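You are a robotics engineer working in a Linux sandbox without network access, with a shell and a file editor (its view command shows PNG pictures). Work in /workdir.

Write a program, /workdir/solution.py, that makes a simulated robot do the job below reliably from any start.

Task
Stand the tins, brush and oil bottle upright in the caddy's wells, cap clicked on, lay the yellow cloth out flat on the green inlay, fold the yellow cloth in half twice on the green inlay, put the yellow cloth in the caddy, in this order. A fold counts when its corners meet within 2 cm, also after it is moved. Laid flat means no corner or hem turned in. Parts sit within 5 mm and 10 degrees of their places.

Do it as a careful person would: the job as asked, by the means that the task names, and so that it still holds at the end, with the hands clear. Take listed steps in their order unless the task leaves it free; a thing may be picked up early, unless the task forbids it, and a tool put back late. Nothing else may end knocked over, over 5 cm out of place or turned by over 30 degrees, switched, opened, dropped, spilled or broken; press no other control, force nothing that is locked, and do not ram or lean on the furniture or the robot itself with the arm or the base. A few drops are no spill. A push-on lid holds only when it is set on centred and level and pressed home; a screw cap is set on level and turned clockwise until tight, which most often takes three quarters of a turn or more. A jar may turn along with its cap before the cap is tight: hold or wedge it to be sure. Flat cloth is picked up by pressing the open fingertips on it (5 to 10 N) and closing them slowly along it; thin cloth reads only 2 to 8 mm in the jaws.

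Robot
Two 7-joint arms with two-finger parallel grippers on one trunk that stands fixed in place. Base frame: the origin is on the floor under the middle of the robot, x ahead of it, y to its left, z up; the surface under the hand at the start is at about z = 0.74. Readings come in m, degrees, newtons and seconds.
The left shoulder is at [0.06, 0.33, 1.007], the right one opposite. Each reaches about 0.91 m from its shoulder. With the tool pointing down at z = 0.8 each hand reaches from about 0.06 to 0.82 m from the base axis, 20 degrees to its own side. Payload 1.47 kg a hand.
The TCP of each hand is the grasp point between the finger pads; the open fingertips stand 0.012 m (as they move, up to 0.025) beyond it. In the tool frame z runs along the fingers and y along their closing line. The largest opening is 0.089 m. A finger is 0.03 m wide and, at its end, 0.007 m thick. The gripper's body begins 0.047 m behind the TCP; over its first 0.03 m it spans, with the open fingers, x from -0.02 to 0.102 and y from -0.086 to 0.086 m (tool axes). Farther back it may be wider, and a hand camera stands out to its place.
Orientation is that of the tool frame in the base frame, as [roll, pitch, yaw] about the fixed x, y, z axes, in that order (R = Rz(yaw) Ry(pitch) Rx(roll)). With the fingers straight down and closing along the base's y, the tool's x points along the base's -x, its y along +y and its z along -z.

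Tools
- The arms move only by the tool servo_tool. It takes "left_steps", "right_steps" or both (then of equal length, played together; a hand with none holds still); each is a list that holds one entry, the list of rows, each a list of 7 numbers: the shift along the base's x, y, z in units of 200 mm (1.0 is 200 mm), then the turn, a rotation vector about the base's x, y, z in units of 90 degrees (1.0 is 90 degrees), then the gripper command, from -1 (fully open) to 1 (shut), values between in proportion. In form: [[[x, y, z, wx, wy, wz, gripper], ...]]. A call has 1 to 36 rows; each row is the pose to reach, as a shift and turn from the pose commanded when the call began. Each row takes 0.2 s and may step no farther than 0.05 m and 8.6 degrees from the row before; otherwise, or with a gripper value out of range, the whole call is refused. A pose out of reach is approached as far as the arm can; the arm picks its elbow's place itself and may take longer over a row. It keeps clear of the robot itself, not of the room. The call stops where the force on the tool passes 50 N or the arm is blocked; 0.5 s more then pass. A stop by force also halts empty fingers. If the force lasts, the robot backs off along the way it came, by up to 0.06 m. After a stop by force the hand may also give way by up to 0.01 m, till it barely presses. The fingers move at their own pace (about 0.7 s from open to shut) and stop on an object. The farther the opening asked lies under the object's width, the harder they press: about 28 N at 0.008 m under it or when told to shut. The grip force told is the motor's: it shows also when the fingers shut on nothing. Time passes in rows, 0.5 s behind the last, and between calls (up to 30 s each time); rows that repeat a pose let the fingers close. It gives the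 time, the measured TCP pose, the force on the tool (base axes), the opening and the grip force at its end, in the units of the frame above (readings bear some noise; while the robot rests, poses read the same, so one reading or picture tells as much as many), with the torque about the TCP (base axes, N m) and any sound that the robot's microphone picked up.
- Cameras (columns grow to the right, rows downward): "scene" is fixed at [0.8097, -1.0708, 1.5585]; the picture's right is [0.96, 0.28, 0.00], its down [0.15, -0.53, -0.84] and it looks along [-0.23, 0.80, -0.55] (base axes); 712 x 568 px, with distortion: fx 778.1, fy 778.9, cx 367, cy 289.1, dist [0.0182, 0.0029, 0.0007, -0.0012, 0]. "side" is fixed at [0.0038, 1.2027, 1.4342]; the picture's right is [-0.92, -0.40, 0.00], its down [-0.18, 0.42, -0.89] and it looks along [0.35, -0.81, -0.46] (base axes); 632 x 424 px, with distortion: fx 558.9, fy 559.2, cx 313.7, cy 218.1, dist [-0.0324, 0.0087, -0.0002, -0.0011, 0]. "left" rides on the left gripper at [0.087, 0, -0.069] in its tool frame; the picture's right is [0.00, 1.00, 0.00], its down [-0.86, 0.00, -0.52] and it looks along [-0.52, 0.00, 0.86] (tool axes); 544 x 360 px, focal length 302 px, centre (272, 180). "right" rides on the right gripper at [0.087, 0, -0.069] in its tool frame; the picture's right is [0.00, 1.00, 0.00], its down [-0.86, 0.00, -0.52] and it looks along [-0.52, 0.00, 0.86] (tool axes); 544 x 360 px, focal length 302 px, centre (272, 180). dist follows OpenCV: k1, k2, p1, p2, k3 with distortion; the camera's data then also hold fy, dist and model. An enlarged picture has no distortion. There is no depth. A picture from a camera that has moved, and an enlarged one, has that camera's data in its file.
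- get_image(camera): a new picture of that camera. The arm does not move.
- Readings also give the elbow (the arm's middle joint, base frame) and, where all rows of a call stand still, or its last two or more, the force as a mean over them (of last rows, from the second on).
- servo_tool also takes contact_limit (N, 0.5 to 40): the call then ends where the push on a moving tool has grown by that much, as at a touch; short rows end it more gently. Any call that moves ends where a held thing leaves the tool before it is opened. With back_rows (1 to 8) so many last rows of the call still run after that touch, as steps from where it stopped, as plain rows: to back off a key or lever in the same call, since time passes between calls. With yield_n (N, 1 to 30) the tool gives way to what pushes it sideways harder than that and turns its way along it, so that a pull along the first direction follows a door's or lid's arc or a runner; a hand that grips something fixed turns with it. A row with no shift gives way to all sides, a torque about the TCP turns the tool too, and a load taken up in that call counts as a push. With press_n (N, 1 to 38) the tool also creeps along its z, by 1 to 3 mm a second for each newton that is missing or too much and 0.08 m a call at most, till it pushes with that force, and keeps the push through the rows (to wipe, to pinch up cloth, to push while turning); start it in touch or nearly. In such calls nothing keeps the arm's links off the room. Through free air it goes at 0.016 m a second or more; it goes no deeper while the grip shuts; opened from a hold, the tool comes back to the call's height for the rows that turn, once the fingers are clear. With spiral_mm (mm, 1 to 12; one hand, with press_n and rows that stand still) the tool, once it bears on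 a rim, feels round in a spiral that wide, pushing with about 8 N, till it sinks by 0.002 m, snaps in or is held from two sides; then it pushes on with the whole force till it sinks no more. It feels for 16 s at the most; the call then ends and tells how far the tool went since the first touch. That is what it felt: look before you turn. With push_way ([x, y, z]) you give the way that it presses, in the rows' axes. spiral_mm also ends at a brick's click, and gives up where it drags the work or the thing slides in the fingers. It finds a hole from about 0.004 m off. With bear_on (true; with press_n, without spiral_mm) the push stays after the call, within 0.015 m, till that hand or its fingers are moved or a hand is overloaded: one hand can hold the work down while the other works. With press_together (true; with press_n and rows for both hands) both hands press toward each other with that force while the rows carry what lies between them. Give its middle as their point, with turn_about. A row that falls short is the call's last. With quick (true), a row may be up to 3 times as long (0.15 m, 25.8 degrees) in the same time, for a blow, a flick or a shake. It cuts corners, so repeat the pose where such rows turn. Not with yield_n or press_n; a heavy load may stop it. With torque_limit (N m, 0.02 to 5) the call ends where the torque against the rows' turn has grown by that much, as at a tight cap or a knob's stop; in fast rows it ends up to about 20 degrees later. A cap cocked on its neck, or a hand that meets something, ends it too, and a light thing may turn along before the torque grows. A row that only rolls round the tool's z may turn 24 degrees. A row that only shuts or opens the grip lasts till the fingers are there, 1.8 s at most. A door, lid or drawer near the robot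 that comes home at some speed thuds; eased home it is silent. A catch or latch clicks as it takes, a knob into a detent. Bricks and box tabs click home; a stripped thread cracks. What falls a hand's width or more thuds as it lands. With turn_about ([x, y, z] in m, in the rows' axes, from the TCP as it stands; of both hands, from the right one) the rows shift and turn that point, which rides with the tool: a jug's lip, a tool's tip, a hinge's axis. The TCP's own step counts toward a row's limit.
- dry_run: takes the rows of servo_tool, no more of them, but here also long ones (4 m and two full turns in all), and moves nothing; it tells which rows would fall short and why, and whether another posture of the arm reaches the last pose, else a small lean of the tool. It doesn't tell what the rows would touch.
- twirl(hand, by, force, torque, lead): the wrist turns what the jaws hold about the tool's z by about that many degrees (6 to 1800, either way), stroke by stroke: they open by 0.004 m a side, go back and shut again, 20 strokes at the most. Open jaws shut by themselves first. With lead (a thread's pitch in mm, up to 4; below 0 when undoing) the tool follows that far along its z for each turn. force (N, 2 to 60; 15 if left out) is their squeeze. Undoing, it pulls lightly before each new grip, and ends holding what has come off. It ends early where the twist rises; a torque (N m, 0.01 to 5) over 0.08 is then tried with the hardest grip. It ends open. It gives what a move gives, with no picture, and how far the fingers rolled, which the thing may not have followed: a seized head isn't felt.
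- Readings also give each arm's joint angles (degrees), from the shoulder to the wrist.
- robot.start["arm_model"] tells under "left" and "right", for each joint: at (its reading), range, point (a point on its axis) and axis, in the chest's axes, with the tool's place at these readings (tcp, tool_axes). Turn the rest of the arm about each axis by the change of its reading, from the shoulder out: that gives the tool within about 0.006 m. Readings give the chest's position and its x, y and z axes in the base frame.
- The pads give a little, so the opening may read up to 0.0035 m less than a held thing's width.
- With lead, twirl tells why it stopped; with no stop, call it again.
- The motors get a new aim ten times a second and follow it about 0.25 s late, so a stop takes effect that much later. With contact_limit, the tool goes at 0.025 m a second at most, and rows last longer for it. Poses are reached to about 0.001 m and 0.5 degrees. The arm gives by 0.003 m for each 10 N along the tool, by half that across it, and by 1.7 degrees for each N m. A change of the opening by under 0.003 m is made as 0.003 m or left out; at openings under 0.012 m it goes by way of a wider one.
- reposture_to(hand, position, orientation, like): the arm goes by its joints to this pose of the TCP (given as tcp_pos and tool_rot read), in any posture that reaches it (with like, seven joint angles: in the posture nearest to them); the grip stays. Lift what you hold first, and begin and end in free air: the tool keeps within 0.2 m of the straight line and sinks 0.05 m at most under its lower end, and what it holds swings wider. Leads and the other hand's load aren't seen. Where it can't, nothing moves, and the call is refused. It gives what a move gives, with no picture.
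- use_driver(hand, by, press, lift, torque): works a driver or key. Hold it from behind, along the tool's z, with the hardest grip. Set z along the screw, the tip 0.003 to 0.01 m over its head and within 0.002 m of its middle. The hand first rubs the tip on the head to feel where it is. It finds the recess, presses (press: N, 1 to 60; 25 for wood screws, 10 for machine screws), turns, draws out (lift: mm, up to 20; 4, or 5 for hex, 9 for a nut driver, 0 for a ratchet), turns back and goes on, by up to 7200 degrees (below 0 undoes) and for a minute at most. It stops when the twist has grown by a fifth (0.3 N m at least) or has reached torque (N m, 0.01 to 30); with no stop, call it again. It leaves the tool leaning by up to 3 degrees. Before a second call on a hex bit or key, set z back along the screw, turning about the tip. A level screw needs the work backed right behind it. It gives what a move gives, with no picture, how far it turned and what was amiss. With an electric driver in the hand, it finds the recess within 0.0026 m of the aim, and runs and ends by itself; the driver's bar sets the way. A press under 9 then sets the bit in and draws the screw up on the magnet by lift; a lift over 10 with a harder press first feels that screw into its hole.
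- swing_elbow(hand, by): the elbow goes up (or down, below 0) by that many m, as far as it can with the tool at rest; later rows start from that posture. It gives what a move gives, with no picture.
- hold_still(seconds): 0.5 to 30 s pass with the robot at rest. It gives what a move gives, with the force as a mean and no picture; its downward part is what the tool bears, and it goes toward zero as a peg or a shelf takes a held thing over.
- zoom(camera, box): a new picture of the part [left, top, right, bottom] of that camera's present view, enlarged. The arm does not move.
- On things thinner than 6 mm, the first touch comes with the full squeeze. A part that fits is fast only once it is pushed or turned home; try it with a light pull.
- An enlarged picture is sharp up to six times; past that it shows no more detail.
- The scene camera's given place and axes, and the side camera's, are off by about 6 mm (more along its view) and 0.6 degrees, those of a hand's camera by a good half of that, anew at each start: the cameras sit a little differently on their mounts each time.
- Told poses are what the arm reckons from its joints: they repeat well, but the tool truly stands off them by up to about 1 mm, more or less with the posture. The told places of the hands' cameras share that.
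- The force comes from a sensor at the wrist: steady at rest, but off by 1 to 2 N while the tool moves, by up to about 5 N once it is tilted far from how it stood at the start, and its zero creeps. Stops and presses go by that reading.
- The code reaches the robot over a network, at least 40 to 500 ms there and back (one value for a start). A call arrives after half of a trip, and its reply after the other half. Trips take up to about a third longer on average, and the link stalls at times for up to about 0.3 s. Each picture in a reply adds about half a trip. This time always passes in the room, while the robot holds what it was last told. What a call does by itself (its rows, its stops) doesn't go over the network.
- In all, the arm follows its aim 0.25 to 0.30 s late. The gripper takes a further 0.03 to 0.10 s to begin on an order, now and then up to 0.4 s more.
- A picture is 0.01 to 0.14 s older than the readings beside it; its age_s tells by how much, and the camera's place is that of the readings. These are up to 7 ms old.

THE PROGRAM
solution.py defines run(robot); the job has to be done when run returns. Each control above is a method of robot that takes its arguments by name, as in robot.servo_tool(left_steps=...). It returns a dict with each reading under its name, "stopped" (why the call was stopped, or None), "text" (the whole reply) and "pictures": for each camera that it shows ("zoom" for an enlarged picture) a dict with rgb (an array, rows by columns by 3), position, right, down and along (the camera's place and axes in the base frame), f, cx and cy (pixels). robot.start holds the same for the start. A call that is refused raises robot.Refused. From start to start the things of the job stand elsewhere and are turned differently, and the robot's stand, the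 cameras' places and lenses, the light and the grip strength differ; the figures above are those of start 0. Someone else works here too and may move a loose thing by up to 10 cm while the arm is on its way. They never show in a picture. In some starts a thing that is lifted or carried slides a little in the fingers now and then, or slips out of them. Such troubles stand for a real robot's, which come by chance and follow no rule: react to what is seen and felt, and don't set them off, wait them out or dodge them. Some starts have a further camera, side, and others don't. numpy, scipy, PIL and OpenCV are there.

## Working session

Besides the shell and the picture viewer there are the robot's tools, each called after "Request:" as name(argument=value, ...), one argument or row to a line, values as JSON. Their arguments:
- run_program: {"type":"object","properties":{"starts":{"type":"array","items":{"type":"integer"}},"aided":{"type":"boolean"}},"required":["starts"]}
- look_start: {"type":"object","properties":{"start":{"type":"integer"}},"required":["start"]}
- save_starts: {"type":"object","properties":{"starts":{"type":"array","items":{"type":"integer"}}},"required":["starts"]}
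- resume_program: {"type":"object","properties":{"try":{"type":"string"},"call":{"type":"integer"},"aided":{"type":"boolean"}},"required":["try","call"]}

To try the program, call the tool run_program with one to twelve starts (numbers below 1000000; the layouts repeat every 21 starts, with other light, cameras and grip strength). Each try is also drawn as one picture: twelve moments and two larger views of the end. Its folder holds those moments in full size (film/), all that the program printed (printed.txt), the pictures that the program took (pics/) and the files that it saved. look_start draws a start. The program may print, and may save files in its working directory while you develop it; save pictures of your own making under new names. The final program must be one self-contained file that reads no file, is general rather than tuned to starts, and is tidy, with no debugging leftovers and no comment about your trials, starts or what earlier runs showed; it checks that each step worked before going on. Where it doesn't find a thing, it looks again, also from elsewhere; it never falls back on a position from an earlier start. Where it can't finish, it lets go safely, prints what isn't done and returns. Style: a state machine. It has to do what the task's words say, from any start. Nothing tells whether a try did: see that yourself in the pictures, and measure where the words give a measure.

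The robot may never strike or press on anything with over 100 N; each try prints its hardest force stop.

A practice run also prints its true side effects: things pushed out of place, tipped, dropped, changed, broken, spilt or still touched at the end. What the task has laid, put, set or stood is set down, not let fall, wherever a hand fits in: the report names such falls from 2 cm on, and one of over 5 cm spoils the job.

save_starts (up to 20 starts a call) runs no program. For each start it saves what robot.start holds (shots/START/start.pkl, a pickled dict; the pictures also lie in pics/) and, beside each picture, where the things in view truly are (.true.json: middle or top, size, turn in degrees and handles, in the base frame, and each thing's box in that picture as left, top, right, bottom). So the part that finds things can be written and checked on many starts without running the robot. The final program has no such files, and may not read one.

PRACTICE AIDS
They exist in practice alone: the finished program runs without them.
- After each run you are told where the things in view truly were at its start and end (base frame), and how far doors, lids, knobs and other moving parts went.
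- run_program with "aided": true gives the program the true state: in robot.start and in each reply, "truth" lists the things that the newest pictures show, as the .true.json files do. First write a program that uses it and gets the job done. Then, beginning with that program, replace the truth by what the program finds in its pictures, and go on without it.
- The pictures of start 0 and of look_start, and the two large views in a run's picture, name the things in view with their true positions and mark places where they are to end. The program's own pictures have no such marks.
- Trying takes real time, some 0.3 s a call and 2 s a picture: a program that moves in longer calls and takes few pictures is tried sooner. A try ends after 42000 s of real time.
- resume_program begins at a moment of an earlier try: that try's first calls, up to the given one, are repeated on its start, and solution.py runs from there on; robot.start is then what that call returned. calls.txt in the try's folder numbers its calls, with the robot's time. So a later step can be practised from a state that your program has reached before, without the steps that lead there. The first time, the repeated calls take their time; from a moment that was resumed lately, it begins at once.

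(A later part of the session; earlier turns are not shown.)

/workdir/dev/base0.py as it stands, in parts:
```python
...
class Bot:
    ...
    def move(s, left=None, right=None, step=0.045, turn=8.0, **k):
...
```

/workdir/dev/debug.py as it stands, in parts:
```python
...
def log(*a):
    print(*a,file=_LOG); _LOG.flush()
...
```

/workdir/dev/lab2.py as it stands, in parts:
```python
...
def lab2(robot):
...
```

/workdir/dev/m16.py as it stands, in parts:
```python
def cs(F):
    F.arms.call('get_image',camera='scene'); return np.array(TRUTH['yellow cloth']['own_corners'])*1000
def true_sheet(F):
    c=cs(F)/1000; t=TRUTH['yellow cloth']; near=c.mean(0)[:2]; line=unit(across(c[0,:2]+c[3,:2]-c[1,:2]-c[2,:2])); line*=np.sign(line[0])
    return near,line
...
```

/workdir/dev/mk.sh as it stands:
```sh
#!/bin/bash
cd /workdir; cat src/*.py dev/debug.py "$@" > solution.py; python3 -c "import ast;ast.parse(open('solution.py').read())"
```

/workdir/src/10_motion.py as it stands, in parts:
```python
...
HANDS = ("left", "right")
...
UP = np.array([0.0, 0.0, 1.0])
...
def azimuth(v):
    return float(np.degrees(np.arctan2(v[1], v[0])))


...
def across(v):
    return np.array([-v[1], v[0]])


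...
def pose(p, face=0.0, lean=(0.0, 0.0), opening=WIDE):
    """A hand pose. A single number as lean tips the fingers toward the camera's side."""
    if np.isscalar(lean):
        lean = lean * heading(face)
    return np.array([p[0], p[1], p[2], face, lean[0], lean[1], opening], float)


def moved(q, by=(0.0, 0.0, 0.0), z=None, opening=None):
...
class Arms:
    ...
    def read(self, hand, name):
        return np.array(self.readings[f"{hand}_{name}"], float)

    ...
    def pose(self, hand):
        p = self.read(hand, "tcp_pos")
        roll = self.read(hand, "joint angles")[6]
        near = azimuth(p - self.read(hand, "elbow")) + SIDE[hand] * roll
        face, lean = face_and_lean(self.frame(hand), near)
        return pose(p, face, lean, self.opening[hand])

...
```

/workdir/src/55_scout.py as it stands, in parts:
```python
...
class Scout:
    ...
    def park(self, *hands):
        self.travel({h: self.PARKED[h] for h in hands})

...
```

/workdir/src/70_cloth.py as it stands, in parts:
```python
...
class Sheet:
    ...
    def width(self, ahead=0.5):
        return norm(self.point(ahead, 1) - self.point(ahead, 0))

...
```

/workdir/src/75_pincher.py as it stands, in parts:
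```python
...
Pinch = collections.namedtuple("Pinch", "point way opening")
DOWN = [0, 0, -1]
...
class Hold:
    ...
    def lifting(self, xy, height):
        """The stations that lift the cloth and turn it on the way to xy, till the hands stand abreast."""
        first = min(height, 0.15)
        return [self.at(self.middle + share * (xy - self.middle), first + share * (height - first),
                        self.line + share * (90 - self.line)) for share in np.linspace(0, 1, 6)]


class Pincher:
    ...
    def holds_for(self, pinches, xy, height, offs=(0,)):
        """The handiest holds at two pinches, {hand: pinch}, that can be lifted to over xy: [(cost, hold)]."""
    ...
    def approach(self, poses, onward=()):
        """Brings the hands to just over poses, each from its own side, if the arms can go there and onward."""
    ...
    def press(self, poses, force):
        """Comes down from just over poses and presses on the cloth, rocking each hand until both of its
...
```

```bash
cd /workdir && : > dev/variant.txt; dev/mk.sh dev/lab2.py dev/m16.py dev/m21.py && cat dev/lab2.py && cat src/70_cloth.py && cat dev/debug.py
```

```text
import re as _re
def job():
    import fcntl
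    with open('/workdir/dev/variant.txt','r+') as f:
        fcntl.flock(f,fcntl.LOCK_EX); done=f.read().split()
        jobs=[eval(l) for l in open('/workdir/dev/jobs.txt').read().strip().split('\n')]
        for k,v in enumerate(jobs):
            if str(k) not in done: f.write(f' {k}'); return v
def nums(s): return [float(x) for x in _re.findall(r'-?\d+\.\d*(?:e[-+]?\d+)?',s)]
def setup(run):
    T=open(f'/workdir/runs/{run}/log.txt').read()
    v=nums(_re.search(r'   inlay (.*)',T).group(1))
    r=nums([l for l in _re.findall(r'   caddy \[[^]]*\][^[]*\[[^]]*\]',T) if not l.endswith('[]')][-1])
    return v[:3],v[3:7],v[7:13],r[5:11]
def fits(v):
    C={int(l.split()[0][1:]):l for l in open(f"/workdir/runs/{v['run']}/log.txt") if l.startswith('#')}
    m=_re.search(r't=([\d.]+)',C[v['call']]); return abs(float(m.group(1))-_START['time_s'])<0.25
def lab2(robot):
    global _START; _START=robot.start
    v=job(); log('JOB',v); inlay,caddy,left,right=setup(v.get('base',v['run']))
    log('   inlay',*inlay,0,caddy[:3],caddy[3],left); log('   caddy',caddy[:3],caddy[3],1.0,right)
    truth0(robot); J=Job(robot); A=J.arms
    J.room.stowed=list(PARTS); J.room.set_caddy(Caddy(caddy[:3],caddy[3])); J.room.table=caddy[2]-0.026
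    J.folder.inlay=Inlay(*inlay,np.zeros((0,3))); J.scout.eyes.correction.update(left=np.array(left),right=np.array(right))
    A.opening={h:0.0 if A.width(h)<0.013 and A.read(h,'finger_force')>3 else A.width(h) for h in HANDS}
    return v,J,A,J.folder
def shot(F,tag,p=None,size=0.17):
    V=F.eyes.look('scene'); p=np.mean([tip_of(F.arms.pose(h)) for h in HANDS],0)-0.04*UP if p is None else p
    Z=F.eyes.zoom('scene',V,p+size*np.vstack([np.eye(3),-np.eye(3)])); cv2.imwrite(f's{_N[0]:03d}_{tag}.png',Z.rgb[...,::-1])
    c=np.array(TRUTH['yellow cloth']['own_corners'])*1000; d=np.linalg.norm(c[:,None]-c[None],axis=2)
    log('   SHOT',tag,(c-c.mean(0)).round().astype(int).tolist(),'max',round(d.max()),'w',[F.arms.width(h) for h in HANDS])


# ----------------------------------------------------------------------------
# Seeing the inlay and the cloth
# ----------------------------------------------------------------------------

LONG, SHORT = 0.412, 0.297
FARTHEST = 0.858
Corner = collections.namedtuple("Corner", "tip sides sharp")


def farthest(hand, y):
    """The greatest x at which a hand can work on the table, along the line y."""
    return SHOULDER[hand][0] + np.sqrt(FARTHEST ** 2 - (y - SHOULDER[hand][1]) ** 2)


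def cloth_coloured(rgb):
    r, g, b, _ = shares(rgb)
    return (r - b > 0.22) & (r > g) & (r - g < 0.25)


class Inlay:
    """The green inlay: its corner nearest to the robot's right, and the lane on it that is free of other things."""

    def __init__(self, near, right, left, others):
        self.near, self.right, self.left, self.others = near, right, left, others

    @classmethod
    def find(cls, view, table):
        plan = Plan((0.15, -0.5), (1.1, 0.7), 0.002)
        points = plan.points(table)
        seen = view.sees(points)
        green, yellow = (view.sample(view.colours[name], points) > 0.5 for name in ("green", "yellow"))
        found = pieces(opened(closed(green, 3), 4), 15000)
        if not found:
            return None
        edges = []
        for mask, valid in ((found[0], seen & ~yellow), (found[0].T, (seen & ~yellow).T)):
            first, lines = mask.argmax(0), np.arange(mask.shape[1])
            bordered = (first > 5) & valid[first - 5, lines]
            if bordered.sum() < 40:
                return None
            edges.append(np.percentile(first[bordered], 15) - 1.5)
        near, right = plan.place(edges)
        ahead, aside = points[..., 0] - near, points[..., 1] - right
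        lane = (ahead > 0.01) & (ahead < 0.5) & (aside > SHORT) & (aside < 0.6)
        others = points[opened(lane & seen & ~found[0] & ~closed(yellow, 3), 6)]
        return cls(near, right, others[:, 1].min(initial=right + 0.6), others[::150] + 0.02 * UP)

    def middle(self, span):
        """The y along which a cloth of this width is laid: well onto the inlay, as far as the right arm reaches."""
        handy = np.sqrt((FARTHEST - 0.015) ** 2 - (self.near + LONG - SHOULDER["right"][0]) ** 2) + SHOULDER["right"][1]
        return min(np.clip(handy, self.right + 0.02, self.right + 0.05) + span / 2, (self.right + self.left) / 2)

    def overhang(self, points):
        """How far points lie beyond the lane's near, right and left border."""
        return np.array([self.near - points[:, 0].min(), self.right - points[:, 1].min(), points[:, 1].max() - self.left])

    def clearance(self, centres, radii):
        return gap_between((centres, radii), (self.others, np.full(len(self.others), 0.02))) if len(self.others) else 1.0


class Sheet:
    """The cloth as it is seen from above: its outline on the table, and the corners of that outline."""

    def __init__(self, plan, picture, mask, whole):
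        self.plan, self.picture, self.mask, self.whole = plan, picture, mask, whole
        self.area = mask.sum() * plan.cell ** 2
        self.middle = plan.place(np.argwhere(mask).mean(0))
        border = ndimage.gaussian_filter1d(plan.place(outline(mask)), 1.5, axis=0, mode="wrap")
        run = np.concatenate([[0], np.cumsum(np.linalg.norm(np.roll(border, -1, 0) - border, axis=1))])
        marks = np.arange(0, run[-1], 0.001)
        self.border = np.stack([np.interp(marks, run[:-1], c, period=run[-1]) for c in border.T], 1)

    @classmethod
    def find(cls, views, plan, level):
        """The largest yellow patch; each picture fills in what those before it do not show."""
        picture, seen = np.zeros((*plan.shape, 3), np.uint8), np.zeros(plan.shape, bool)
        for view in views:
            laid, valid = plan.lay(view, level)
            picture[valid & ~seen] = np.clip(laid * (view.grey.mean() / view.grey), 0, 255)[valid & ~seen]
            seen |= valid
        found = pieces(opened(cloth_coloured(picture) & seen, 1), 0.006 / plan.cell ** 2)
        if not found:
            return None
        mask = ndimage.binary_fill_holes(found[0])
        return cls(plan, picture, mask, not (mask & ~ndimage.binary_erosion(seen, iterations=5)).any())

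    def corners(self):
        """The outline's outward bends; `sharp` (0 to 1) tells how much each is like one of the cloth's own."""
        border, found = self.border, []
        back, on = np.roll(border, 18, 0) - border, np.roll(border, -18, 0) - border
        cosine = (back * on).sum(1) / np.linalg.norm(back, axis=1) / np.linalg.norm(on, axis=1)
        outer = self.plan.value(self.mask, border + (back + on) / 3) > 0.5
        peaks = (cosine == ndimage.maximum_filter1d(cosine, 25, mode="wrap")) & (cosine > -0.88) & outer
        for k in np.flatnonzero(peaks):
            runs = [border[(k + s * np.arange(5, 27)) % len(border)] for s in (-1, 1)]
            sides = np.array([unit(run[11:].mean(0) - run[:11].mean(0)) for run in runs])
            normals = np.array([across(side) for side in sides])
            feet = np.array([run.mean(0) for run in runs])
            tip = np.linalg.lstsq(normals, (normals * feet).sum(1), rcond=None)[0]
            angle = np.degrees(np.arccos(np.clip(sides[0] @ sides[1], -1, 1)))
            blunt = np.linalg.norm(border - tip, axis=1).min()
            sharp = ramp(angle, 120, 100) * ramp(angle, 20, 70) * ramp(blunt, 0.009, 0.004)
            found.append(self.squared(Corner(tip if blunt < 0.004 else border[k], sides, float(sharp))))
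        return found

    def squared(self, corner):
        """A corner of the nearly open cloth that is only rounded off, taken as if it were whole."""
        k = np.argmin(np.linalg.norm(self.quad - corner.tip, axis=1))
        if corner.sharp < 0.8 and self.nearly_open and norm(self.quad[k] - corner.tip) < 0.019:
            return Corner(self.quad[k], np.array([unit(self.quad[(k + s) % 4] - self.quad[k]) for s in (-1, 1)]), 0.8)
        return corner

    def box(self):
        """The corners of the smallest rectangle round the outline: near right, near left, far left, far right."""
        points = cv2.boxPoints(cv2.minAreaRect((1000 * self.border).astype(np.float32))) / 1000
        return np.array(sorted(points, key=lambda p: (225 + 45 - azimuth(p - points.mean(0))) % 360), float)

    def quad(self):
        """Like the box, but with each side laid along the outline."""
        sides = []
        for a, b in zip(self.box, np.roll(self.box, -1, 0)):
            share = (self.border - a) @ (b - a) / norm(b - a) ** 2
            depth = np.abs((self.border - a) @ across(unit(b - a)))
            points = self.border[(np.abs(share - 0.5) < 0.43) & (depth < 0.045)]
            if len(points) < 500 * norm(b - a):
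                return self.box
            fit = cv2.fitLine((1000 * points).astype(np.float32), cv2.DIST_HUBER, 1.5, 0.01, 0.001).ravel()
            sides.append((*across(fit[:2]), across(fit[:2]) @ fit[2:] / 1000))
        return np.array([np.linalg.solve(pair[:, :2], pair[:, 2]) for pair in np.stack([np.roll(sides, 1, 0), sides], 1)])

    def point(self, ahead, aside):
        """A point by its shares of the way from the near side to the far one, and from the right to the left."""
        return np.array([(1 - ahead) * (1 - aside), (1 - ahead) * aside, ahead * aside, ahead * (1 - aside)]) @ self.quad

    def length(self, aside=0.5):
        return norm(self.point(1, aside) - self.point(0, aside))

    def width(self, ahead=0.5):
        return norm(self.point(ahead, 1) - self.point(ahead, 0))

    def off_outline(self, xy):
        return float(np.linalg.norm(self.border - xy, axis=1).min())

    @property
    def nearly_open(self):
        return self.area > max(0.76 * LONG * SHORT, 0.93 * self.length() * self.width())

    def shortfalls(self):
        """How much is missing of the whole cloth's length and width, and at its corners beyond a mere curl."""
        return ([LONG - self.length(aside) for aside in (0.2, 0.8)] + [SHORT - self.width(ahead) for ahead in (0.3, 0.7)]
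                + [self.off_outline(corner) - 0.005 for corner in self.quad])

    @property
    def flat(self):
        return self.area > 0.97 * LONG * SHORT and max(self.shortfalls()) < 0.0105

    @property
    def skew(self):
        """How far the far side stands to the left of the near one."""
        return (self.point(1, 0.5) - self.point(0, 0.5)) @ unit(self.point(0.5, 1) - self.point(0.5, 0))

    @property
    def doubled(self):
        """Whether it lies folded in even layers, which a pinch at its border would take together."""
        size = sorted((self.length(), self.width()))
        halves = np.array([(LONG / 2, SHORT), (SHORT / 2, LONG), (SHORT / 2, LONG / 2)])
        return self.area > 0.88 * np.prod(size) and np.abs(halves - size).max(1).min() < 0.025

    @property
    def spine(self):
        """The middle of the twice folded cloth's long side that lies ahead or to the right, and the way from it inward."""
        ends = [(0.5, 0), (0.5, 1)] if self.length() > self.width() else [(1, 0.5), (0, 0.5)]
        return self.point(*ends[0]), unit(self.point(*ends[1]) - self.point(*ends[0]))

    def misfit(self, folds):
        """How far apart the corners are after one or two folds, by how much larger than due the cloth looks."""
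        lengths, widths = ([side(share) for share in (0.1, 0.9)] for side in (self.length, self.width))
        if folds == 2 and lengths < widths:
            lengths, widths = widths, lengths
        length, width = LONG / 2 + 0.003, SHORT if folds == 1 else SHORT / 2 + 0.003
        along, aside = np.abs(np.subtract(lengths, length)).max(), np.abs(np.subtract(widths, width)).max()
        return np.hypot(2 * along, folds * aside) + (self.area < 0.93 * length * width)

# ---- development only
import time as _time, pickle as _pickle
_LOG=open('log.txt','w')
def log(*a):
    print(*a,file=_LOG); _LOG.flush()
_call0=Arms.call
_N=[0]; _T0=_time.time(); TRUTH={}
def _call(self,name,**k):
    t=_time.time()
    try: r=_call0(self,name,**k)
    except Trouble as e:
        log('REFUSED',e); raise
    _N[0]+=1
    s=f'#{_N[0]} {name} t={r.get("time_s")} real{_time.time()-t:.0f}'
    if name=='servo_tool':
        s+=' '+str({a:b for a,b in k.items() if 'steps' not in a} or '')
        for h in HANDS:
            if h+'_steps' in k:
                s+=f' n{len(k[h+"_steps"][0])} {h[0].upper()}{np.round(self.pose(h)[:3],4).tolist()}{np.round(self.pose(h)[3:6]).astype(int).tolist()} F{r[h+"_wrist_force"]} w{r[h+"_width"]} g{r[h+"_finger_force"]}'
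        extra=[l for l in r['text'].split('\n') if not l.startswith(('time_s','left_','right_','chest','left joints','right joints'))]
        if extra: s+=' | '+' '.join(extra)[:200]
    elif name=='dry_run': s+=' '+r['text'][:400]
    else: s+=' '+str(k)
    if r.get('truth'):
        for x in r['truth']:
            TRUTH[x['name']+('T' if 'top' in x else '')]=x
    log(s)
    return r
Arms.call=_call
for _x in []: pass
def truth0(robot):
    for x in robot.start.get('truth',[]): TRUTH[x['name']+('T' if 'top' in x else '')]=x
def logcloth(tag=''):
    if 'yellow cloth' not in TRUTH: return None
    t=TRUTH['yellow cloth']; c=np.array(t['own_corners'])
    log('   CLOTH',tag,t['own_corners'],t['lies_open'],t['top_z'],'sides',np.round(np.linalg.norm(c-np.roll(c,-1,0),axis=1),3))
    return c

NAMES={POLISH:'polish tin',WAX:'wax tin',BOTTLE:'oil bottle',CAP:'black bottle cap',BRUSH:'dusting brush'}
def logtruth(shape,place):
    t=TRUTH.get(NAMES[shape])
    if t: log('      vs truth',np.round((place[0]-t['centre'])*1000,1),'truth',t['centre'],t['yaw'],t['tilt'])
_K=[0]
def keep(tag,*things):
    _pickle.dump((things,TRUTH.get('yellow cloth')),open(f'k{_K[0]:02d}_{tag}.pkl','wb')); log('   kept',_K[0],tag); _K[0]+=1
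def bare(v):
    return {k:x for k,x in v.__dict__.items() if k not in ('tones','colours','clear')}
def logsheet(F,S,views,tag='look'):
    keep(tag,[bare(v) for v in views],(F.inlay.near,F.inlay.right-0.33*(tag=='tray')))
    if S is None: return
    o=np.array([F.inlay.near,F.inlay.right]); t=TRUTH.get('yellow cloth'); s=''
    if t:
        c=np.array(t['own_corners']); d=np.linalg.norm(c[:,None]-c[None],axis=2)
        s=f" | open {t['lies_open']} c {((c-[*o,0.741])*1000).round().astype(int).tolist()} pairs {[round(1000*d[i,j]) for i,j in ((0,3),(1,2),(0,1),(2,3),(0,2),(1,3))]}"
    log(f"   SHEET k{_K[0]-1} area {S.area/LONG/SHORT:.3f} L {[round(1000*S.length(a)) for a in (0.1,0.9)]} W {[round(1000*S.width(a)) for a in (0.1,0.9)]} short {[round(v*1000) for v in S.shortfalls()] if S.nearly_open else ''} over {(F.inlay.overhang(S.border)*1000).round().astype(int).tolist()}"+s)
def logcloth2(F,tag):
    if 'yellow cloth' not in TRUTH: return
    F.arms.call('get_image',camera='scene'); o=np.array([F.inlay.near,F.inlay.right,0.741])
    log('   ',tag,((np.array(TRUTH['yellow cloth']['own_corners'])-o)*1000).round().astype(int).tolist(),'tips',[((tip_of(F.arms.pose(h))-o)*1000).round().astype(int).tolist() for h in HANDS])
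```

Request:
resume_program(
  try="061_start7",
  call=435,
  aided=true,
)

```text
start 7: the program ran to its end; ended at 929 s after 74 calls; force stops 0; side effects: polishing cloth is still touched; picture: runs/075_start7/film.png
truly, at the start (base frame, m): polish tin middle [0.439, -0.23, 0.762], turned -92.0 degrees; wax tin middle [0.479, -0.295, 0.762], turned -85.0 degrees; oil bottle middle [0.433, -0.451, 0.782], turned 28.0 degrees; dusting brush middle [0.497, -0.063, 0.748], turned -4.0 degrees; black bottle cap middle [0.446, -0.369, 0.749], turned 129.0 degrees; yellow cloth middle [0.687, -0.032, 0.758], its own corners [[0.623, 0.007, 0.741], [0.565, -0.059, 0.748], [0.799, -0.102, 0.741], [0.744, 0.098, 0.741]], 28% lying open; green inlay top [0.688, 0.177, 0.74], turned -90.0 degrees; caddy top [0.648, -0.288, 0.745], turned -90.0 degrees; blue t-shirt middle [0.595, 0.332, 0.762], its own corners (two of the hem, then the upper outer ends) [[0.544, 0.309, 0.743], [0.599, 0.338, 0.742], [0.627, 0.27, 0.741], [0.551, 0.447, 0.741]], the middle of its top edge [0.64, 0.367, 0.742], 22% lying open; caddy middle [0.648, -0.32, 0.753], turned -90.0 degrees
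truly, at the end (base frame, m): polish tin middle [0.559, -0.42, 0.767], turned -92.0 degrees; wax tin middle [0.628, -0.419, 0.767], turned -86.0 degrees; oil bottle middle [0.691, -0.419, 0.787], turned 28.0 degrees; dusting brush middle [0.746, -0.418, 0.789], turned -75.0 degrees; black bottle cap middle [0.691, -0.419, 0.822], turned -119.0 degrees; yellow cloth middle [0.541, 0.033, 0.744], its own corners [[0.452, -0.097, 0.741], [0.44, 0.156, 0.743], [0.445, 0.148, 0.756], [0.447, -0.085, 0.747]], 42% lying open; green inlay top [0.688, 0.177, 0.74], turned -90.0 degrees; caddy top [0.648, -0.288, 0.745], turned -90.0 degrees; blue t-shirt middle [0.595, 0.332, 0.762], its own corners (two of the hem, then the upper outer ends) [[0.544, 0.309, 0.743], [0.599, 0.338, 0.742], [0.627, 0.27, 0.741], [0.551, 0.447, 0.741]], the middle of its top edge [0.64, 0.367, 0.742], 22% lying open; caddy middle [0.648, -0.321, 0.753], turned -90.0 degrees
```

Request:
resume_program(
  try="061_start7",
  call=435,
  aided=true,
)

```text
start 7: the program ran to its end; ended at 933 s after 83 calls; force stops 0; side effects: polishing cloth is still touched; picture: runs/076_start7/film.png
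truly, at the start (base frame, m): polish tin middle [0.439, -0.23, 0.762], turned -92.0 degrees; wax tin middle [0.479, -0.295, 0.762], turned -85.0 degrees; oil bottle middle [0.433, -0.451, 0.782], turned 28.0 degrees; dusting brush middle [0.497, -0.063, 0.748], turned -4.0 degrees; black bottle cap middle [0.446, -0.369, 0.749], turned 129.0 degrees; yellow cloth middle [0.687, -0.032, 0.758], its own corners [[0.623, 0.007, 0.741], [0.565, -0.059, 0.748], [0.799, -0.102, 0.741], [0.744, 0.098, 0.741]], 28% lying open; green inlay top [0.688, 0.177, 0.74], turned -90.0 degrees; caddy top [0.648, -0.288, 0.745], turned -90.0 degrees; blue t-shirt middle [0.595, 0.332, 0.762], its own corners (two of the hem, then the upper outer ends) [[0.544, 0.309, 0.743], [0.599, 0.338, 0.742], [0.627, 0.27, 0.741], [0.551, 0.447, 0.741]], the middle of its top edge [0.64, 0.367, 0.742], 22% lying open; caddy middle [0.648, -0.32, 0.753], turned -90.0 degrees
truly, at the end (base frame, m): polish tin middle [0.559, -0.42, 0.767], turned -92.0 degrees; wax tin middle [0.628, -0.419, 0.767], turned -86.0 degrees; oil bottle middle [0.691, -0.419, 0.787], turned 28.0 degrees; dusting brush middle [0.746, -0.418, 0.789], turned -75.0 degrees; black bottle cap middle [0.691, -0.419, 0.822], turned -119.0 degrees; yellow cloth middle [0.543, 0.034, 0.745], its own corners [[0.447, -0.086, 0.741], [0.45, 0.161, 0.745], [0.445, 0.147, 0.755], [0.449, -0.082, 0.744]], 41% lying open; green inlay top [0.688, 0.177, 0.74], turned -90.0 degrees; caddy top [0.648, -0.288, 0.745], turned -90.0 degrees; blue t-shirt middle [0.595, 0.332, 0.762], its own corners (two of the hem, then the upper outer ends) [[0.544, 0.309, 0.743], [0.599, 0.338, 0.742], [0.627, 0.27, 0.741], [0.551, 0.447, 0.741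]], the middle of its top edge [0.64, 0.367, 0.742], 22% lying open; caddy middle [0.648, -0.321, 0.753], turned -90.0 degrees
```

```bash
cd /workdir && grep -hE "^JOB|RES " runs/07[56]*/log.txt
```

```text
JOB {'run': '061_start7', 'call': 435, 'aim': -0.005, 'ops': [('close', 8), ('cycle', 0.016), ('cycle', 0.016), ('fcycle', 0.016, 3), ('twist', 15), ('fcycle', 0.016, 1), ('roll', 15), ('fcycle', 0.016, 1), ('re', 0.003), ('re', 0.006), ('re', 0.009)]}
   RES ('close', 8) [11.2, 11.6] [27, 28] dy [21, 22, -18, -19] dx [0, 0, 1, 1]
   RES ('cycle', 0.016) [11.2, 11.6] [28, 28] dy [20, 22, -17, -19] dx [0, 0, 1, 0]
   RES ('cycle', 0.016) [10.8, 11.6] [28, 28] dy [19, 22, -17, -19] dx [0, -1, 1, 1]
   RES ('fcycle', 0.016, 3) [10.8, 11.6] [25, 28] dy [17, 21, -17, -19] dx [0, -1, 1, 0]
   RES ('twist', 15) [10.8, 11.2] [25, 28] dy [20, 25, -17, -19] dx [-3, -4, 2, 2]
   RES ('fcycle', 0.016, 1) [10.8, 11.6] [28, 28] dy [16, 22, -16, -19] dx [-2, -2, 0, 0]
   RES ('roll', 15) [10.8, 11.6] [28, 28] dy [14, 20, -16, -19] dx [0, -1, 0, 0]
   RES ('fcycle', 0.016, 1) [10.4, 11.6] [28, 28] dy [13, 19, -15, -19] dx [0, -1, 0, 0]
   RES open [55.6, 56.8] [0, 0] dy [0, 5, 0, -3] dx [-3, -3, 3, 3]
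   RES ('re', 0.003) [11.2, 11.6] [28, 26] dy [22, 25, -17, -18] dx [-3, -3, 4, 5]
   RES open [56.0, 56.0] [0, 0] dy [0, 3, -1, -2] dx [-2, -2, 6, 6]
   RES ('re', 0.006) [3.2, 11.6] [28, 27] dy [20, 23, -18, -19] dx [9, 8, 9, 10]
   RES open [56.0, 56.0] [1, 1] dy [3, 6, 1, 0] dx [8, 8, 3, 4]
   RES ('re', 0.009) [3.2, 4.0] [28, 26] dy [23, 27, -18, -27] dx [10, 9, 4, 6]
JOB {'run': '061_start7', 'call': 435, 'aim': 0.0, 'ops': [('close', 8), ('re', 0.003), ('re', 0.006), ('re', -0.003), ('re', -0.006), ('re', 0)]}
   RES ('close', 8) [10.8, 11.6] [25, 26] dy [21, 23, -18, -18] dx [1, 1, 2, 2]
   RES open [56.0, 56.0] [0, 0] dy [1, 3, -1, -1] dx [-1, 0, 3, 3]
   RES ('re', 0.003) [3.2, 8.1] [27, 3] dy [20, 29, -18, -24] dx [2, 2, 3, 2]
   RES open [56.8, 56.0] [1, 1] dy [6, 13, 3, -2] dx [6, 7, -1, -2]
   RES ('re', 0.006) [10.4, 4.0] [27, 28] dy [26, 33, -13, -26] dx [5, 6, 3, -2]
   RES open [55.6, 55.6] [0, 1] dy [9, 16, 9, -5] dx [5, 6, 4, -1]
   RES ('re', -0.003) [8.8, 10.8] [27, 26] dy [27, 25, -10, -24] dx [7, 12, 8, 4]
   RES open [56.4, 56.0] [1, 1] dy [10, 7, 8, -6] dx [6, 11, 5, -1]
   RES ('re', -0.006) [9.6, 11.2] [28, 25] dy [26, 23, -13, -27] dx [8, 14, 6, 1]
   RES open [55.6, 55.6] [0, 0] dy [9, 5, 6, -7] dx [6, 12, 6, 1]
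   RES ('re', 0) [7.5, 4.0] [3, 25] dy [34, 30, -13, -28] dx [5, 11, 14, 6]
```

```bash
cd /workdir && sed -n 1,200p src/10_motion.py
```

```text
import collections
import contextlib
import functools
import itertools

import cv2
import numpy as np
from scipy import ndimage
from scipy.spatial.transform import Rotation

# ----------------------------------------------------------------------------
# Geometry of the robot
#
# A hand pose is the vector [x, y, z, face, lean_x, lean_y, opening]: the TCP,
# the azimuth of the camera's side of the hand, the lean of the fingers from
# straight down (degrees, toward where they point) and the jaws' opening.
# ----------------------------------------------------------------------------

HANDS = ("left", "right")
SIDE = {"left": 1, "right": -1}
SHOULDER = {h: np.array([0.06, 0.33 * SIDE[h], 1.007]) for h in HANDS}
WIDE = 0.089
PAD = 0.0147
REACH = 0.632
UP = np.array([0.0, 0.0, 1.0])
CAMERA_MOUNT = np.array([0.087, 0.0, -0.069])


class Trouble(Exception):
    """A step did not work out; the state machine decides what comes next."""


def norm(v):
    return float(np.linalg.norm(v))


def unit(v):
    v = np.asarray(v, float)
    return v / (np.linalg.norm(v) + 1e-12)


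def heading(degrees):
    return np.array([np.cos(np.radians(degrees)), np.sin(np.radians(degrees))])


def azimuth(v):
    return float(np.degrees(np.arctan2(v[1], v[0])))


def wrap(degrees, period=360.0):
    return (degrees + period / 2) % period - period / 2


def across(v):
    return np.array([-v[1], v[0]])


def at(xy, z):
    return np.array([xy[0], xy[1], z], float)


def pose(p, face=0.0, lean=(0.0, 0.0), opening=WIDE):
    """A hand pose. A single number as lean tips the fingers toward the camera's side."""
    if np.isscalar(lean):
        lean = lean * heading(face)
    return np.array([p[0], p[1], p[2], face, lean[0], lean[1], opening], float)


def moved(q, by=(0.0, 0.0, 0.0), z=None, opening=None):
    q = np.array(q, float)
    q[:3] += by
    if z is not None:
        q[2] = z
    if opening is not None:
        q[6] = opening
    return q


def lean_matrix(lean):
    return Rotation.from_rotvec([lean[1], -lean[0], 0.0], degrees=True).as_matrix()


def axes(q):
    """The tool's axes (columns) in the base frame."""
    c, s = heading(q[3])
    return lean_matrix(q[4:6]) @ np.array([[c, s, 0.0], [s, -c, 0.0], [0.0, 0.0, -1.0]])


def face_and_lean(frame, near):
    z = frame[:, 2]
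    lean = unit(z[:2]) * np.degrees(np.arccos(np.clip(-z[2], -1, 1)))
    face = azimuth(lean_matrix(lean).T @ frame[:, 0])
    return near + wrap(face - near), lean


def outward(hand, p):
    return azimuth(np.asarray(p)[:2] - SHOULDER[hand][:2])


def wrist(hand, q):
    z = axes(q)[:, 2]
    flange = q[:3] - 0.247 * z
    d = at(heading(outward(hand, flange)), -0.15)
    return flange - 0.076 * unit(d - (d @ z) * z)


def in_reach(hand, q):
    return (norm(wrist(hand, q) - SHOULDER[hand]) < REACH
            and abs(q[3] - outward(hand, q)) < 160)


def drawn_in(hand, q):
    """The pose, brought toward the shoulder as far as is needed to reach it."""
    excess = norm(wrist(hand, q) - SHOULDER[hand]) - REACH + 0.01
    return moved(q, at(-max(excess, 0) * heading(outward(hand, q)), 0))


def tip_length(opening):
    """How far the fingertips stand beyond the TCP."""
    return 0.025 - 0.0131 * ((opening - 0.017) / 0.072) ** 2


def tip_of(q):
    return q[:3] + tip_length(q[6]) * axes(q)[:, 2]


def by_tip(hand, tip, face, lean=(0.0, 0.0)):
    """The pose that has the shut fingertips at a point, leaned on away from the shoulder until it is in reach."""
    q = pose(tip, face, lean, 0.0)
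    while True:
        q[:3] = tip - tip_length(0.0) * axes(q)[:, 2]
        if norm(wrist(hand, q) - SHOULDER[hand]) < REACH - 0.004 or norm(q[4:6]) > 80:
            return q
        q[4:6] += heading(outward(hand, tip))


@functools.lru_cache(maxsize=256)
def hand_model(opening):
    """Spheres (x, y, z, radius in the tool's axes) that trace the fingers and cover the rest of the hand."""
    half, tip = opening / 2, tip_length(opening)
    parts = []
    for s in (-1, 1):
        for back, thick in ((0, 0.007), (0.011, 0.01), (0.023, 0.013), (0.036, 0.016)):
            parts += [(x, s * (half + y), tip - back, 0) for x in (-PAD, -PAD / 2, 0, PAD / 2, PAD) for y in (0, thick)]
        parts += [(0, s * (half + 0.016), tip - 0.05, 0.016), (0, s * (half + 0.026), -0.062, 0.019),
                  (0, s * 0.022, -0.077, 0.03), (0, s * 0.015, -0.115, 0.04)]
    parts += [(0, 0, -z, 0.048) for z in (0.16, 0.2, 0.24, 0.28)]
    parts += [(*CAMERA_MOUNT, 0.02), (0.06, 0, -0.1, 0.014), (-0.053, 0, -0.112, 0.03)]
    return np.array(parts)


def hand_spheres(q):
    model = hand_model(round(q[6], 3))
    return q[:3] + model[:, :3] @ axes(q).T, model[:, 3]


def lowest(q):
    centres, radii = hand_spheres(q)
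    return (centres[:, 2] - radii).min()


def strain(hand, q):
    """How awkward a pose is for the arm; infinite if it is out of reach."""
    if not in_reach(hand, q):
        return np.inf
    span = norm(wrist(hand, q) - SHOULDER[hand])
    back = -q[4:6] @ heading(outward(hand, q))
    return (max(0, span - 0.57) * 15 + max(0, 0.33 - span) * 15 + max(0, back) / 25
            + max(0, abs(q[3] - outward(hand, q)) - 120) / 40)


def pose_of(hand, p, frame, opening):
    face, lean = face_and_lean(frame, outward(hand, p))
    return pose(p, face, lean, opening)


def wrist_spheres(hand, q):
    """The wrist, with the motor that stands out to one side of it or the other."""
    w = wrist(hand, q)
    side = unit(np.cross(axes(q)[:, 2], at(heading(outward(hand, w)), -0.15)))
    return w + np.outer((-0.11, 0.0, 0.11), side), np.array([0.045, 0.055, 0.045])


def arm_spheres(hand, q):
    """The hand and the forearm, with the elbow taken to be up."""
    centres, radii = hand_spheres(q)
    w = wrist(hand, q)
    span = min(norm(w - SHOULDER[hand]), 0.645)
    along = unit(w - SHOULDER[hand])
    a = (span ** 2 + 0.298 ** 2 - 0.351 ** 2) / (2 * span)
    elbow = SHOULDER[hand] + a * along + np.sqrt(max(0.298 ** 2 - a ** 2, 0)) * unit(UP - along[2] * along)
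    forearm = np.linspace(w, elbow, 8)
    return np.vstack([centres, forearm]), np.concatenate([radii, np.full(8, 0.055)])


def gap_between(a, b):
    distance = np.linalg.norm(a[0][:, None] - b[0][None], axis=2)
    return float((distance - a[1][:, None] - b[1][None]).min())
```

```bash
cd /workdir && sed -n 200,334p src/10_motion.py; cat dev/m16.py | head -30; cat dev/m20.py; cat dev/full.py; cat dev/mk.sh
```

```text
def arms_gap(left, right):
    return gap_between(arm_spheres("left", left), arm_spheres("right", right))


def by_hand(stations):
    """A list of {hand: pose} as {hand: [poses]}."""
    return {h: [poses[h] for poses in stations] for h in stations[0]}


class Arms:
    """Moves the hands along straight pieces between poses and keeps the last readings."""

    def __init__(self, robot):
        self.robot = robot
        self.readings = robot.start
        self.snaps = 0
        self.opening = {h: 0.0 if robot.start[h + "_finger_force"] > 4 else robot.start[h + "_width"]
                        for h in HANDS}

    def call(self, name, **arguments):
        try:
            reply = getattr(self.robot, name)(**arguments)
        except self.robot.Refused as refusal:
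            raise Trouble(f"{name} was refused: {refusal}") from None
        if "left_tcp_pos" in reply:
            self.readings = reply
            self.snaps += any("heard" in line and "snap" in line for line in reply["text"].splitlines())
        return reply

    def read(self, hand, name):
        return np.array(self.readings[f"{hand}_{name}"], float)

    def width(self, hand):
        return float(self.read(hand, "width"))

    def force(self, hand):
        return self.read(hand, "wrist_force")

    def frame(self, hand):
        return Rotation.from_euler("xyz", self.read(hand, "tool_rot"), degrees=True).as_matrix()

    def pose(self, hand):
        p = self.read(hand, "tcp_pos")
        roll = self.read(hand, "joint angles")[6]
        near = azimuth(p - self.read(hand, "elbow")) + SIDE[hand] * roll
        face, lean = face_and_lean(self.frame(hand), near)
        return pose(p, face, lean, self.opening[hand])

    def rows(self, ways, step, turn):
        """Cuts the ways of one or both hands into rows that they play together."""
        last = {h: self.pose(h) for h in ways}
        rows = {h: [] for h in ways}
        for goals in zip(*ways.values()):
            count = 1
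            for h, q in zip(ways, goals):
                d = q - last[h]
                count = max(count, int(np.ceil(norm(d[:3]) / step)),
                            int(np.ceil((abs(d[3]) + norm(d[4:6])) / turn)))
            for h, q in zip(ways, goals):
                rows[h] += [last[h] + (q - last[h]) * k / count for k in range(1, count + 1)]
                last[h] = q
        return rows

    def steps(self, hand, rows):
        """The rows in the servo's units; each turn is told the way round that follows on from the last."""
        p, frame = self.read(hand, "tcp_pos"), self.frame(hand)
        steps, last = [], np.zeros(3)
        for q in rows:
            turn = Rotation.from_matrix(axes(q) @ frame.T).as_rotvec(degrees=True)
            last = min(turn, turn - 360 * unit(turn), key=lambda t: norm(t - last))
            steps.append([float(v) for v in (*(q[:3] - p) / 0.2, *last / 90, np.clip(1 - 2 * q[6] / WIDE, -1, 1))])
        return [steps]

    def move(self, ways, step=0.045, turn=7.0, **options):
        """Plays ways ({hand: [poses]}); returns why it was stopped, or None."""
        rows = self.rows(ways, step, turn)
        total, done = len(next(iter(rows.values()))), 0
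        while done < total:
            count = min(36, total - done)
            for h in rows:
                start = self.pose(h)
                swing = [abs(q[3] - start[3]) + norm(q[4:6] - start[4:6]) for q in rows[h][done:done + count]]
                count = min([count] + [max(k, 1) for k, s in enumerate(swing) if s > 125])
            part = {h: rows[h][done:done + count] for h in rows}
            reply = self.call("servo_tool", **{h + "_steps": self.steps(h, part[h]) for h in part}, **options)
            for h in part:
                self.opening[h] = part[h][-1][6]
            done += count
            if reply["stopped"]:
                return reply["stopped"]
            if done < total and any(norm(self.read(h, "tcp_pos") - part[h][-1][:3]) > 0.004 for h in part):
                if any(norm(self.read(h, "tcp_pos") - part[h][-1][:3]) > 0.03 for h in part):
                    return "fell short"
                rows, done = self.rows({h: rows[h][done:] for h in rows}, step * 1.02, turn * 1.02), 0
                total = len(next(iter(rows.values())))
        return None

    def go(self, ways, slack=0.012, **options):
        """A move through free air that has to arrive."""
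        stopped = self.move(ways, **options)
        for h, way in ways.items():
            q = self.pose(h)
            if norm(q[:3] - way[-1][:3]) > slack or norm(q[3:6] - way[-1][3:6]) > 8:
                raise Trouble(f"the {h} hand did not arrive ({stopped or 'out of reach'})")

    def can_follow(self, ways):
        """Whether the robot's own check finds all of the ways in reach."""
        for coarse in (1, 1.5, 2, 3):
            rows = self.rows(ways, 0.1 * coarse, 25 * coarse)
            if all(len(part) <= 36 for part in rows.values()):
                break
        steps = {h + "_steps": self.steps(h, part[:36]) for h, part in rows.items()}
        return "every row is in reach" in self.call("dry_run", **steps)["text"]

    def shift(self, hand, by=(0.0, 0.0, 0.0), opening=None, **options):
        return self.move({hand: [moved(self.pose(hand), by, opening=opening)]}, **options)

    def reposture(self, hand, by=(0.0, 0.0, 0.0)):
        """Goes to a plain posture with the elbow up, and shifts the hand on the way."""
        joints = self.read(hand, "joint angles")
        log('   UNWIND', hand, joints)  #DBG
        with contextlib.suppress(Trouble):
            self.call("reposture_to", hand=hand, position=(self.read(hand, "tcp_pos") + by).tolist(),
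                      orientation=self.read(hand, "tool_rot").tolist(), like=[0.0, -15.0, 0.0, 115.0, 0.0, *joints[5:].tolist()])
        log('   UNWOUND', hand, self.read(hand, "joint angles"))  #DBG

    def is_wound_up(self, hand):
        return np.abs(self.read(hand, "joint angles")[[0, 2]]).max() > 135

    def unlock(self, hand):
        """Bends an elbow that has been stretched past straight, which no straight move can do."""
        if self.read(hand, "joint angles")[3] < 25:
            self.shift(hand, 0.06 * UP, step=0.01)
            self.reposture(hand, at(-0.07 * heading(outward(hand, self.pose(hand))), 0.05))
def cs(F):
    F.arms.call('get_image',camera='scene'); return np.array(TRUTH['yellow cloth']['own_corners'])*1000
def true_sheet(F):
    c=cs(F)/1000; t=TRUTH['yellow cloth']; near=c.mean(0)[:2]; line=unit(across(c[0,:2]+c[3,:2]-c[1,:2]-c[2,:2])); line*=np.sign(line[0])
    return near,line
def fold2(F,v):
    A=F.arms; near,y=F.inlay.near,F.inlay.right+0.23; table=F.room.table
    if v.get('look'):
        S=F.look(); a,b=S.point(1,0.5),S.point(0,0.5); line=unit(a-b); mid=b
    else:
        F.scout.park('left'); mid,line=true_sheet(F); mid=mid-0.002*line+v.get('dy',-0.002)*across(line)
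    off=v.get('aim',0.003)*across(line); way=azimuth(across(line))
    pinches={'left':Pinch(mid+off+(0.208-v.get('afar',0.04))*line,way,v.get('wf',v.get('w',0.07))),'right':Pinch(mid+off+v.get('anear',0.018)*line,way,v.get('w',0.07))}
    xy=np.array([near-0.01,y])
    for _,hold in F.holds_for(pinches,xy,0.16):
        if F.approach(hold.poses,hold.lifting(xy,0.16)): break
    c0=cs(F); poses=hold.poses; log('TRY',[q[3:6].round().tolist() for q in poses.values()])
    def res(tag):
        d=cs(F)-c0; log('   RES',tag,[A.width(h) for h in HANDS],[float(A.read(h,'finger_force')) for h in HANDS],'dy R(low,top) L(low,top)',d[[0,3,1,2],1].round().astype(int).tolist(),'dx',d[[0,3,1,2],0].round().astype(int).tolist())
    reading=F.press(poses,v.get('f',5))
    def to(o,n,**k):
        A.move({h:[moved(A.pose(h),opening=A.opening[h]+(o-A.opening[h])*k/n) for k in (*range(1,n+1),n)] for h in HANDS},**k)
    P=dict(press_n=reading,push_way=DOWN)
    to(0.02,v.get('rows',7),**P); res('20')
    for o,up in v.get('shut',((0.0,0),)):
        if up: A.move({h:[moved(A.pose(h),up*UP)] for h in HANDS}); to(o,2)
        else: to(o,2,**P)
        res(o)
    for _ in range(v.get('regrips',3)):
        slack=[h for h in HANDS if A.read(h,'finger_force')<16]
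def run(robot):
    v,J,A,F=lab2(robot)
    if v['do']=='smooth':
        S=F.look(); F.smooth(S); S=F.look(); F.square(S); S=F.look(); F.settle(S); F.look(); return
    J.folds=v['folds']; J.get_ready=lambda:J.look_at_cloth; J.ROUNDS=0; J.spread_cloth=lambda:None; J.run()
class Lab(Job):
    LIMIT=7200
    def look_at_cloth(self):
        if _time.time()-_T0>self.LIMIT: print('time up'); return None
        return Job.look_at_cloth(self)
def run(robot):
    truth0(robot); J=Lab(robot); J.run(); print('rounds',J.rounds,int(_time.time()-_T0))
#!/bin/bash
cd /workdir; cat src/*.py dev/debug.py "$@" > solution.py; python3 -c "import ast;ast.parse(open('solution.py').read())"
```

```bash
cd /workdir && cat > dev/m22.py <<'EOF'
def run(robot):
    v,J,A,F=lab2(robot); near,y=F.inlay.near,F.inlay.right+0.23
    F.scout.park('left'); first=True; c0=cs(F)
    for w,aim,*more in v['trials']:
        mid,line=true_sheet(F); way=azimuth(across(line))+(more[0] if more else 0); off=aim*across(line)
        pinches={'left':Pinch(mid+off+0.166*line,way,w),'right':Pinch(mid+off+0.016*line,way,w)}
        xy=np.array([near-0.01,y])
        for _,hold in F.holds_for(pinches,xy,0.16):
            if first:
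                if F.approach(hold.poses,hold.lifting(xy,0.16)): break
            elif all(abs(hold.poses[h][3]-A.pose(h)[3])<60 for h in HANDS): break
        first=False; poses=hold.poses; reading=F.press(poses,v.get('f',4.5)); P=dict(press_n=reading,push_way=DOWN)
        def to(o,n,**k):
            A.move({h:[moved(A.pose(h),opening=A.opening[h]+(o-A.opening[h])*k/n) for k in (*range(1,n+1),n,n)] for h in HANDS},**k)
        c1=cs(F); to(0,8,**P); d=cs(F)-c1
        log('   RES',w,aim,more,[round(1000*A.width(h),1) for h in HANDS],[round(float(A.read(h,'finger_force'))) for h in HANDS],'dy',d[[0,3,1,2],1].round().astype(int).tolist(),'before: dy',(c1-c0)[[0,3,1,2],1].round().astype(int).tolist(),'dx',(c1-c0)[[0,3,1,2],0].round().astype(int).tolist())
        to(w,5,**P); A.move({h:[moved(A.pose(h),0.02*UP)] for h in HANDS})
EOF
cat > dev/jobs.txt <<'EOF'
dict(run='061_start7',call=435,trials=[(0.086,0),(0.086,-0.003),(0.049,0),(0.049,-0.003),(0.064,0),(0.064,-0.003),(0.075,0),(0.075,-0.003),(0.056,0,20),(0.056,-0.003,20),(0.040,0),(0.040,-0.003)])
EOF
: > dev/variant.txt; dev/mk.sh dev/lab2.py dev/m16.py dev/m22.py
```

```text
(no output)
```

Request:
resume_program(
  try="061_start7",
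  call=435,
  aided=true,
)

```text
start 7: the program ran to its end; ended at 1078 s after 159 calls; force stops 0; side effects: none; picture: runs/077_start7/film.png
truly, at the start (base frame, m): polish tin middle [0.439, -0.23, 0.762], turned -92.0 degrees; wax tin middle [0.479, -0.295, 0.762], turned -85.0 degrees; oil bottle middle [0.433, -0.451, 0.782], turned 28.0 degrees; dusting brush middle [0.497, -0.063, 0.748], turned -4.0 degrees; black bottle cap middle [0.446, -0.369, 0.749], turned 129.0 degrees; yellow cloth middle [0.687, -0.032, 0.758], its own corners [[0.623, 0.007, 0.741], [0.565, -0.059, 0.748], [0.799, -0.102, 0.741], [0.744, 0.098, 0.741]], 28% lying open; green inlay top [0.688, 0.177, 0.74], turned -90.0 degrees; caddy top [0.648, -0.288, 0.745], turned -90.0 degrees; blue t-shirt middle [0.595, 0.332, 0.762], its own corners (two of the hem, then the upper outer ends) [[0.544, 0.309, 0.743], [0.599, 0.338, 0.742], [0.627, 0.27, 0.741], [0.551, 0.447, 0.741]], the middle of its top edge [0.64, 0.367, 0.742], 22% lying open; caddy middle [0.648, -0.32, 0.753], turned -90.0 degrees
truly, at the end (base frame, m): polish tin middle [0.559, -0.42, 0.767], turned -92.0 degrees; wax tin middle [0.628, -0.419, 0.767], turned -86.0 degrees; oil bottle middle [0.691, -0.419, 0.787], turned 28.0 degrees; dusting brush middle [0.746, -0.418, 0.789], turned -75.0 degrees; black bottle cap middle [0.691, -0.419, 0.822], turned -119.0 degrees; yellow cloth middle [0.545, 0.024, 0.746], its own corners [[0.438, -0.096, 0.741], [0.471, 0.17, 0.745], [0.464, 0.153, 0.753], [0.438, -0.078, 0.747]], 43% lying open; green inlay top [0.688, 0.177, 0.74], turned -90.0 degrees; caddy top [0.648, -0.288, 0.745], turned -90.0 degrees; blue t-shirt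 middle [0.595, 0.332, 0.762], its own corners (two of the hem, then the upper outer ends) [[0.544, 0.309, 0.743], [0.599, 0.338, 0.742], [0.627, 0.27, 0.741], [0.551, 0.447, 0.741]], the middle of its top edge [0.64, 0.367, 0.742], 22% lying open; caddy middle [0.648, -0.321, 0.753], turned -90.0 degrees
```

```bash
cd /workdir; grep -hE "^JOB|RES " runs/077*/log.txt
```

```text
JOB {'run': '061_start7', 'call': 435, 'trials': [(0.086, 0), (0.086, -0.003), (0.049, 0), (0.049, -0.003), (0.064, 0), (0.064, -0.003), (0.075, 0), (0.075, -0.003), (0.056, 0, 20), (0.056, -0.003, 20), (0.04, 0), (0.04, -0.003)]}
   RES 0.086 0 [] [4.0, 9.6] [28, 27] dy [35, 37, -35, -35] before: dy [1, 0, 0, 1] dx [0, 0, 1, 1]
   RES 0.086 -0.003 [] [4.4, 4.8] [28, 28] dy [37, 47, -38, -40] before: dy [11, 11, -9, -8] dx [1, 3, 3, 3]
   RES 0.049 0 [] [11.2, 6.0] [28, 5] dy [18, 19, -21, -21] before: dy [20, 28, -16, -18] dx [1, 2, 4, 5]
   RES 0.049 -0.003 [] [7.2, 10.8] [4, 28] dy [15, 15, -16, -17] before: dy [16, 25, -15, -18] dx [2, 3, 5, 8]
   RES 0.064 0 [] [7.2, 6.0] [6, 22] dy [26, 29, -25, -26] before: dy [12, 21, -14, -18] dx [4, 5, 6, 9]
   RES 0.064 -0.003 [] [4.0, 4.4] [21, 28] dy [37, 37, -31, -30] before: dy [9, 18, -12, -18] dx [5, 6, 13, 16]
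   RES 0.075 0 [] [4.0, 7.2] [28, 19] dy [29, 30, -26, -25] before: dy [19, 28, -19, -24] dx [2, 5, 14, 18]
   RES 0.075 -0.003 [] [4.0, 4.8] [28, 28] dy [27, 29, -29, -44] before: dy [22, 30, -15, -21] dx [3, 6, 17, 21]
   RES 0.056 0 [20] [8.5, 10.0] [8, 23] dy [24, 25, -20, -16] before: dy [22, 30, -12, -32] dx [9, 10, 20, 17]
   RES 0.056 -0.003 [20] [10.8, 8.1] [28, 27] dy [29, 29, -26, -29] before: dy [23, 32, -10, -26] dx [6, 8, 24, 19]
   RES 0.04 0 [] [10.0, 12.0] [26, 27] dy [10, 11, -8, -9] before: dy [28, 38, -10, -26] dx [2, 4, 32, 22]
   RES 0.04 -0.003 [] [5.2, 4.4] [6, 28] dy [18, 18, -18, -20] before: dy [23, 34, -5, -21] dx [0, 2, 34, 24]
```

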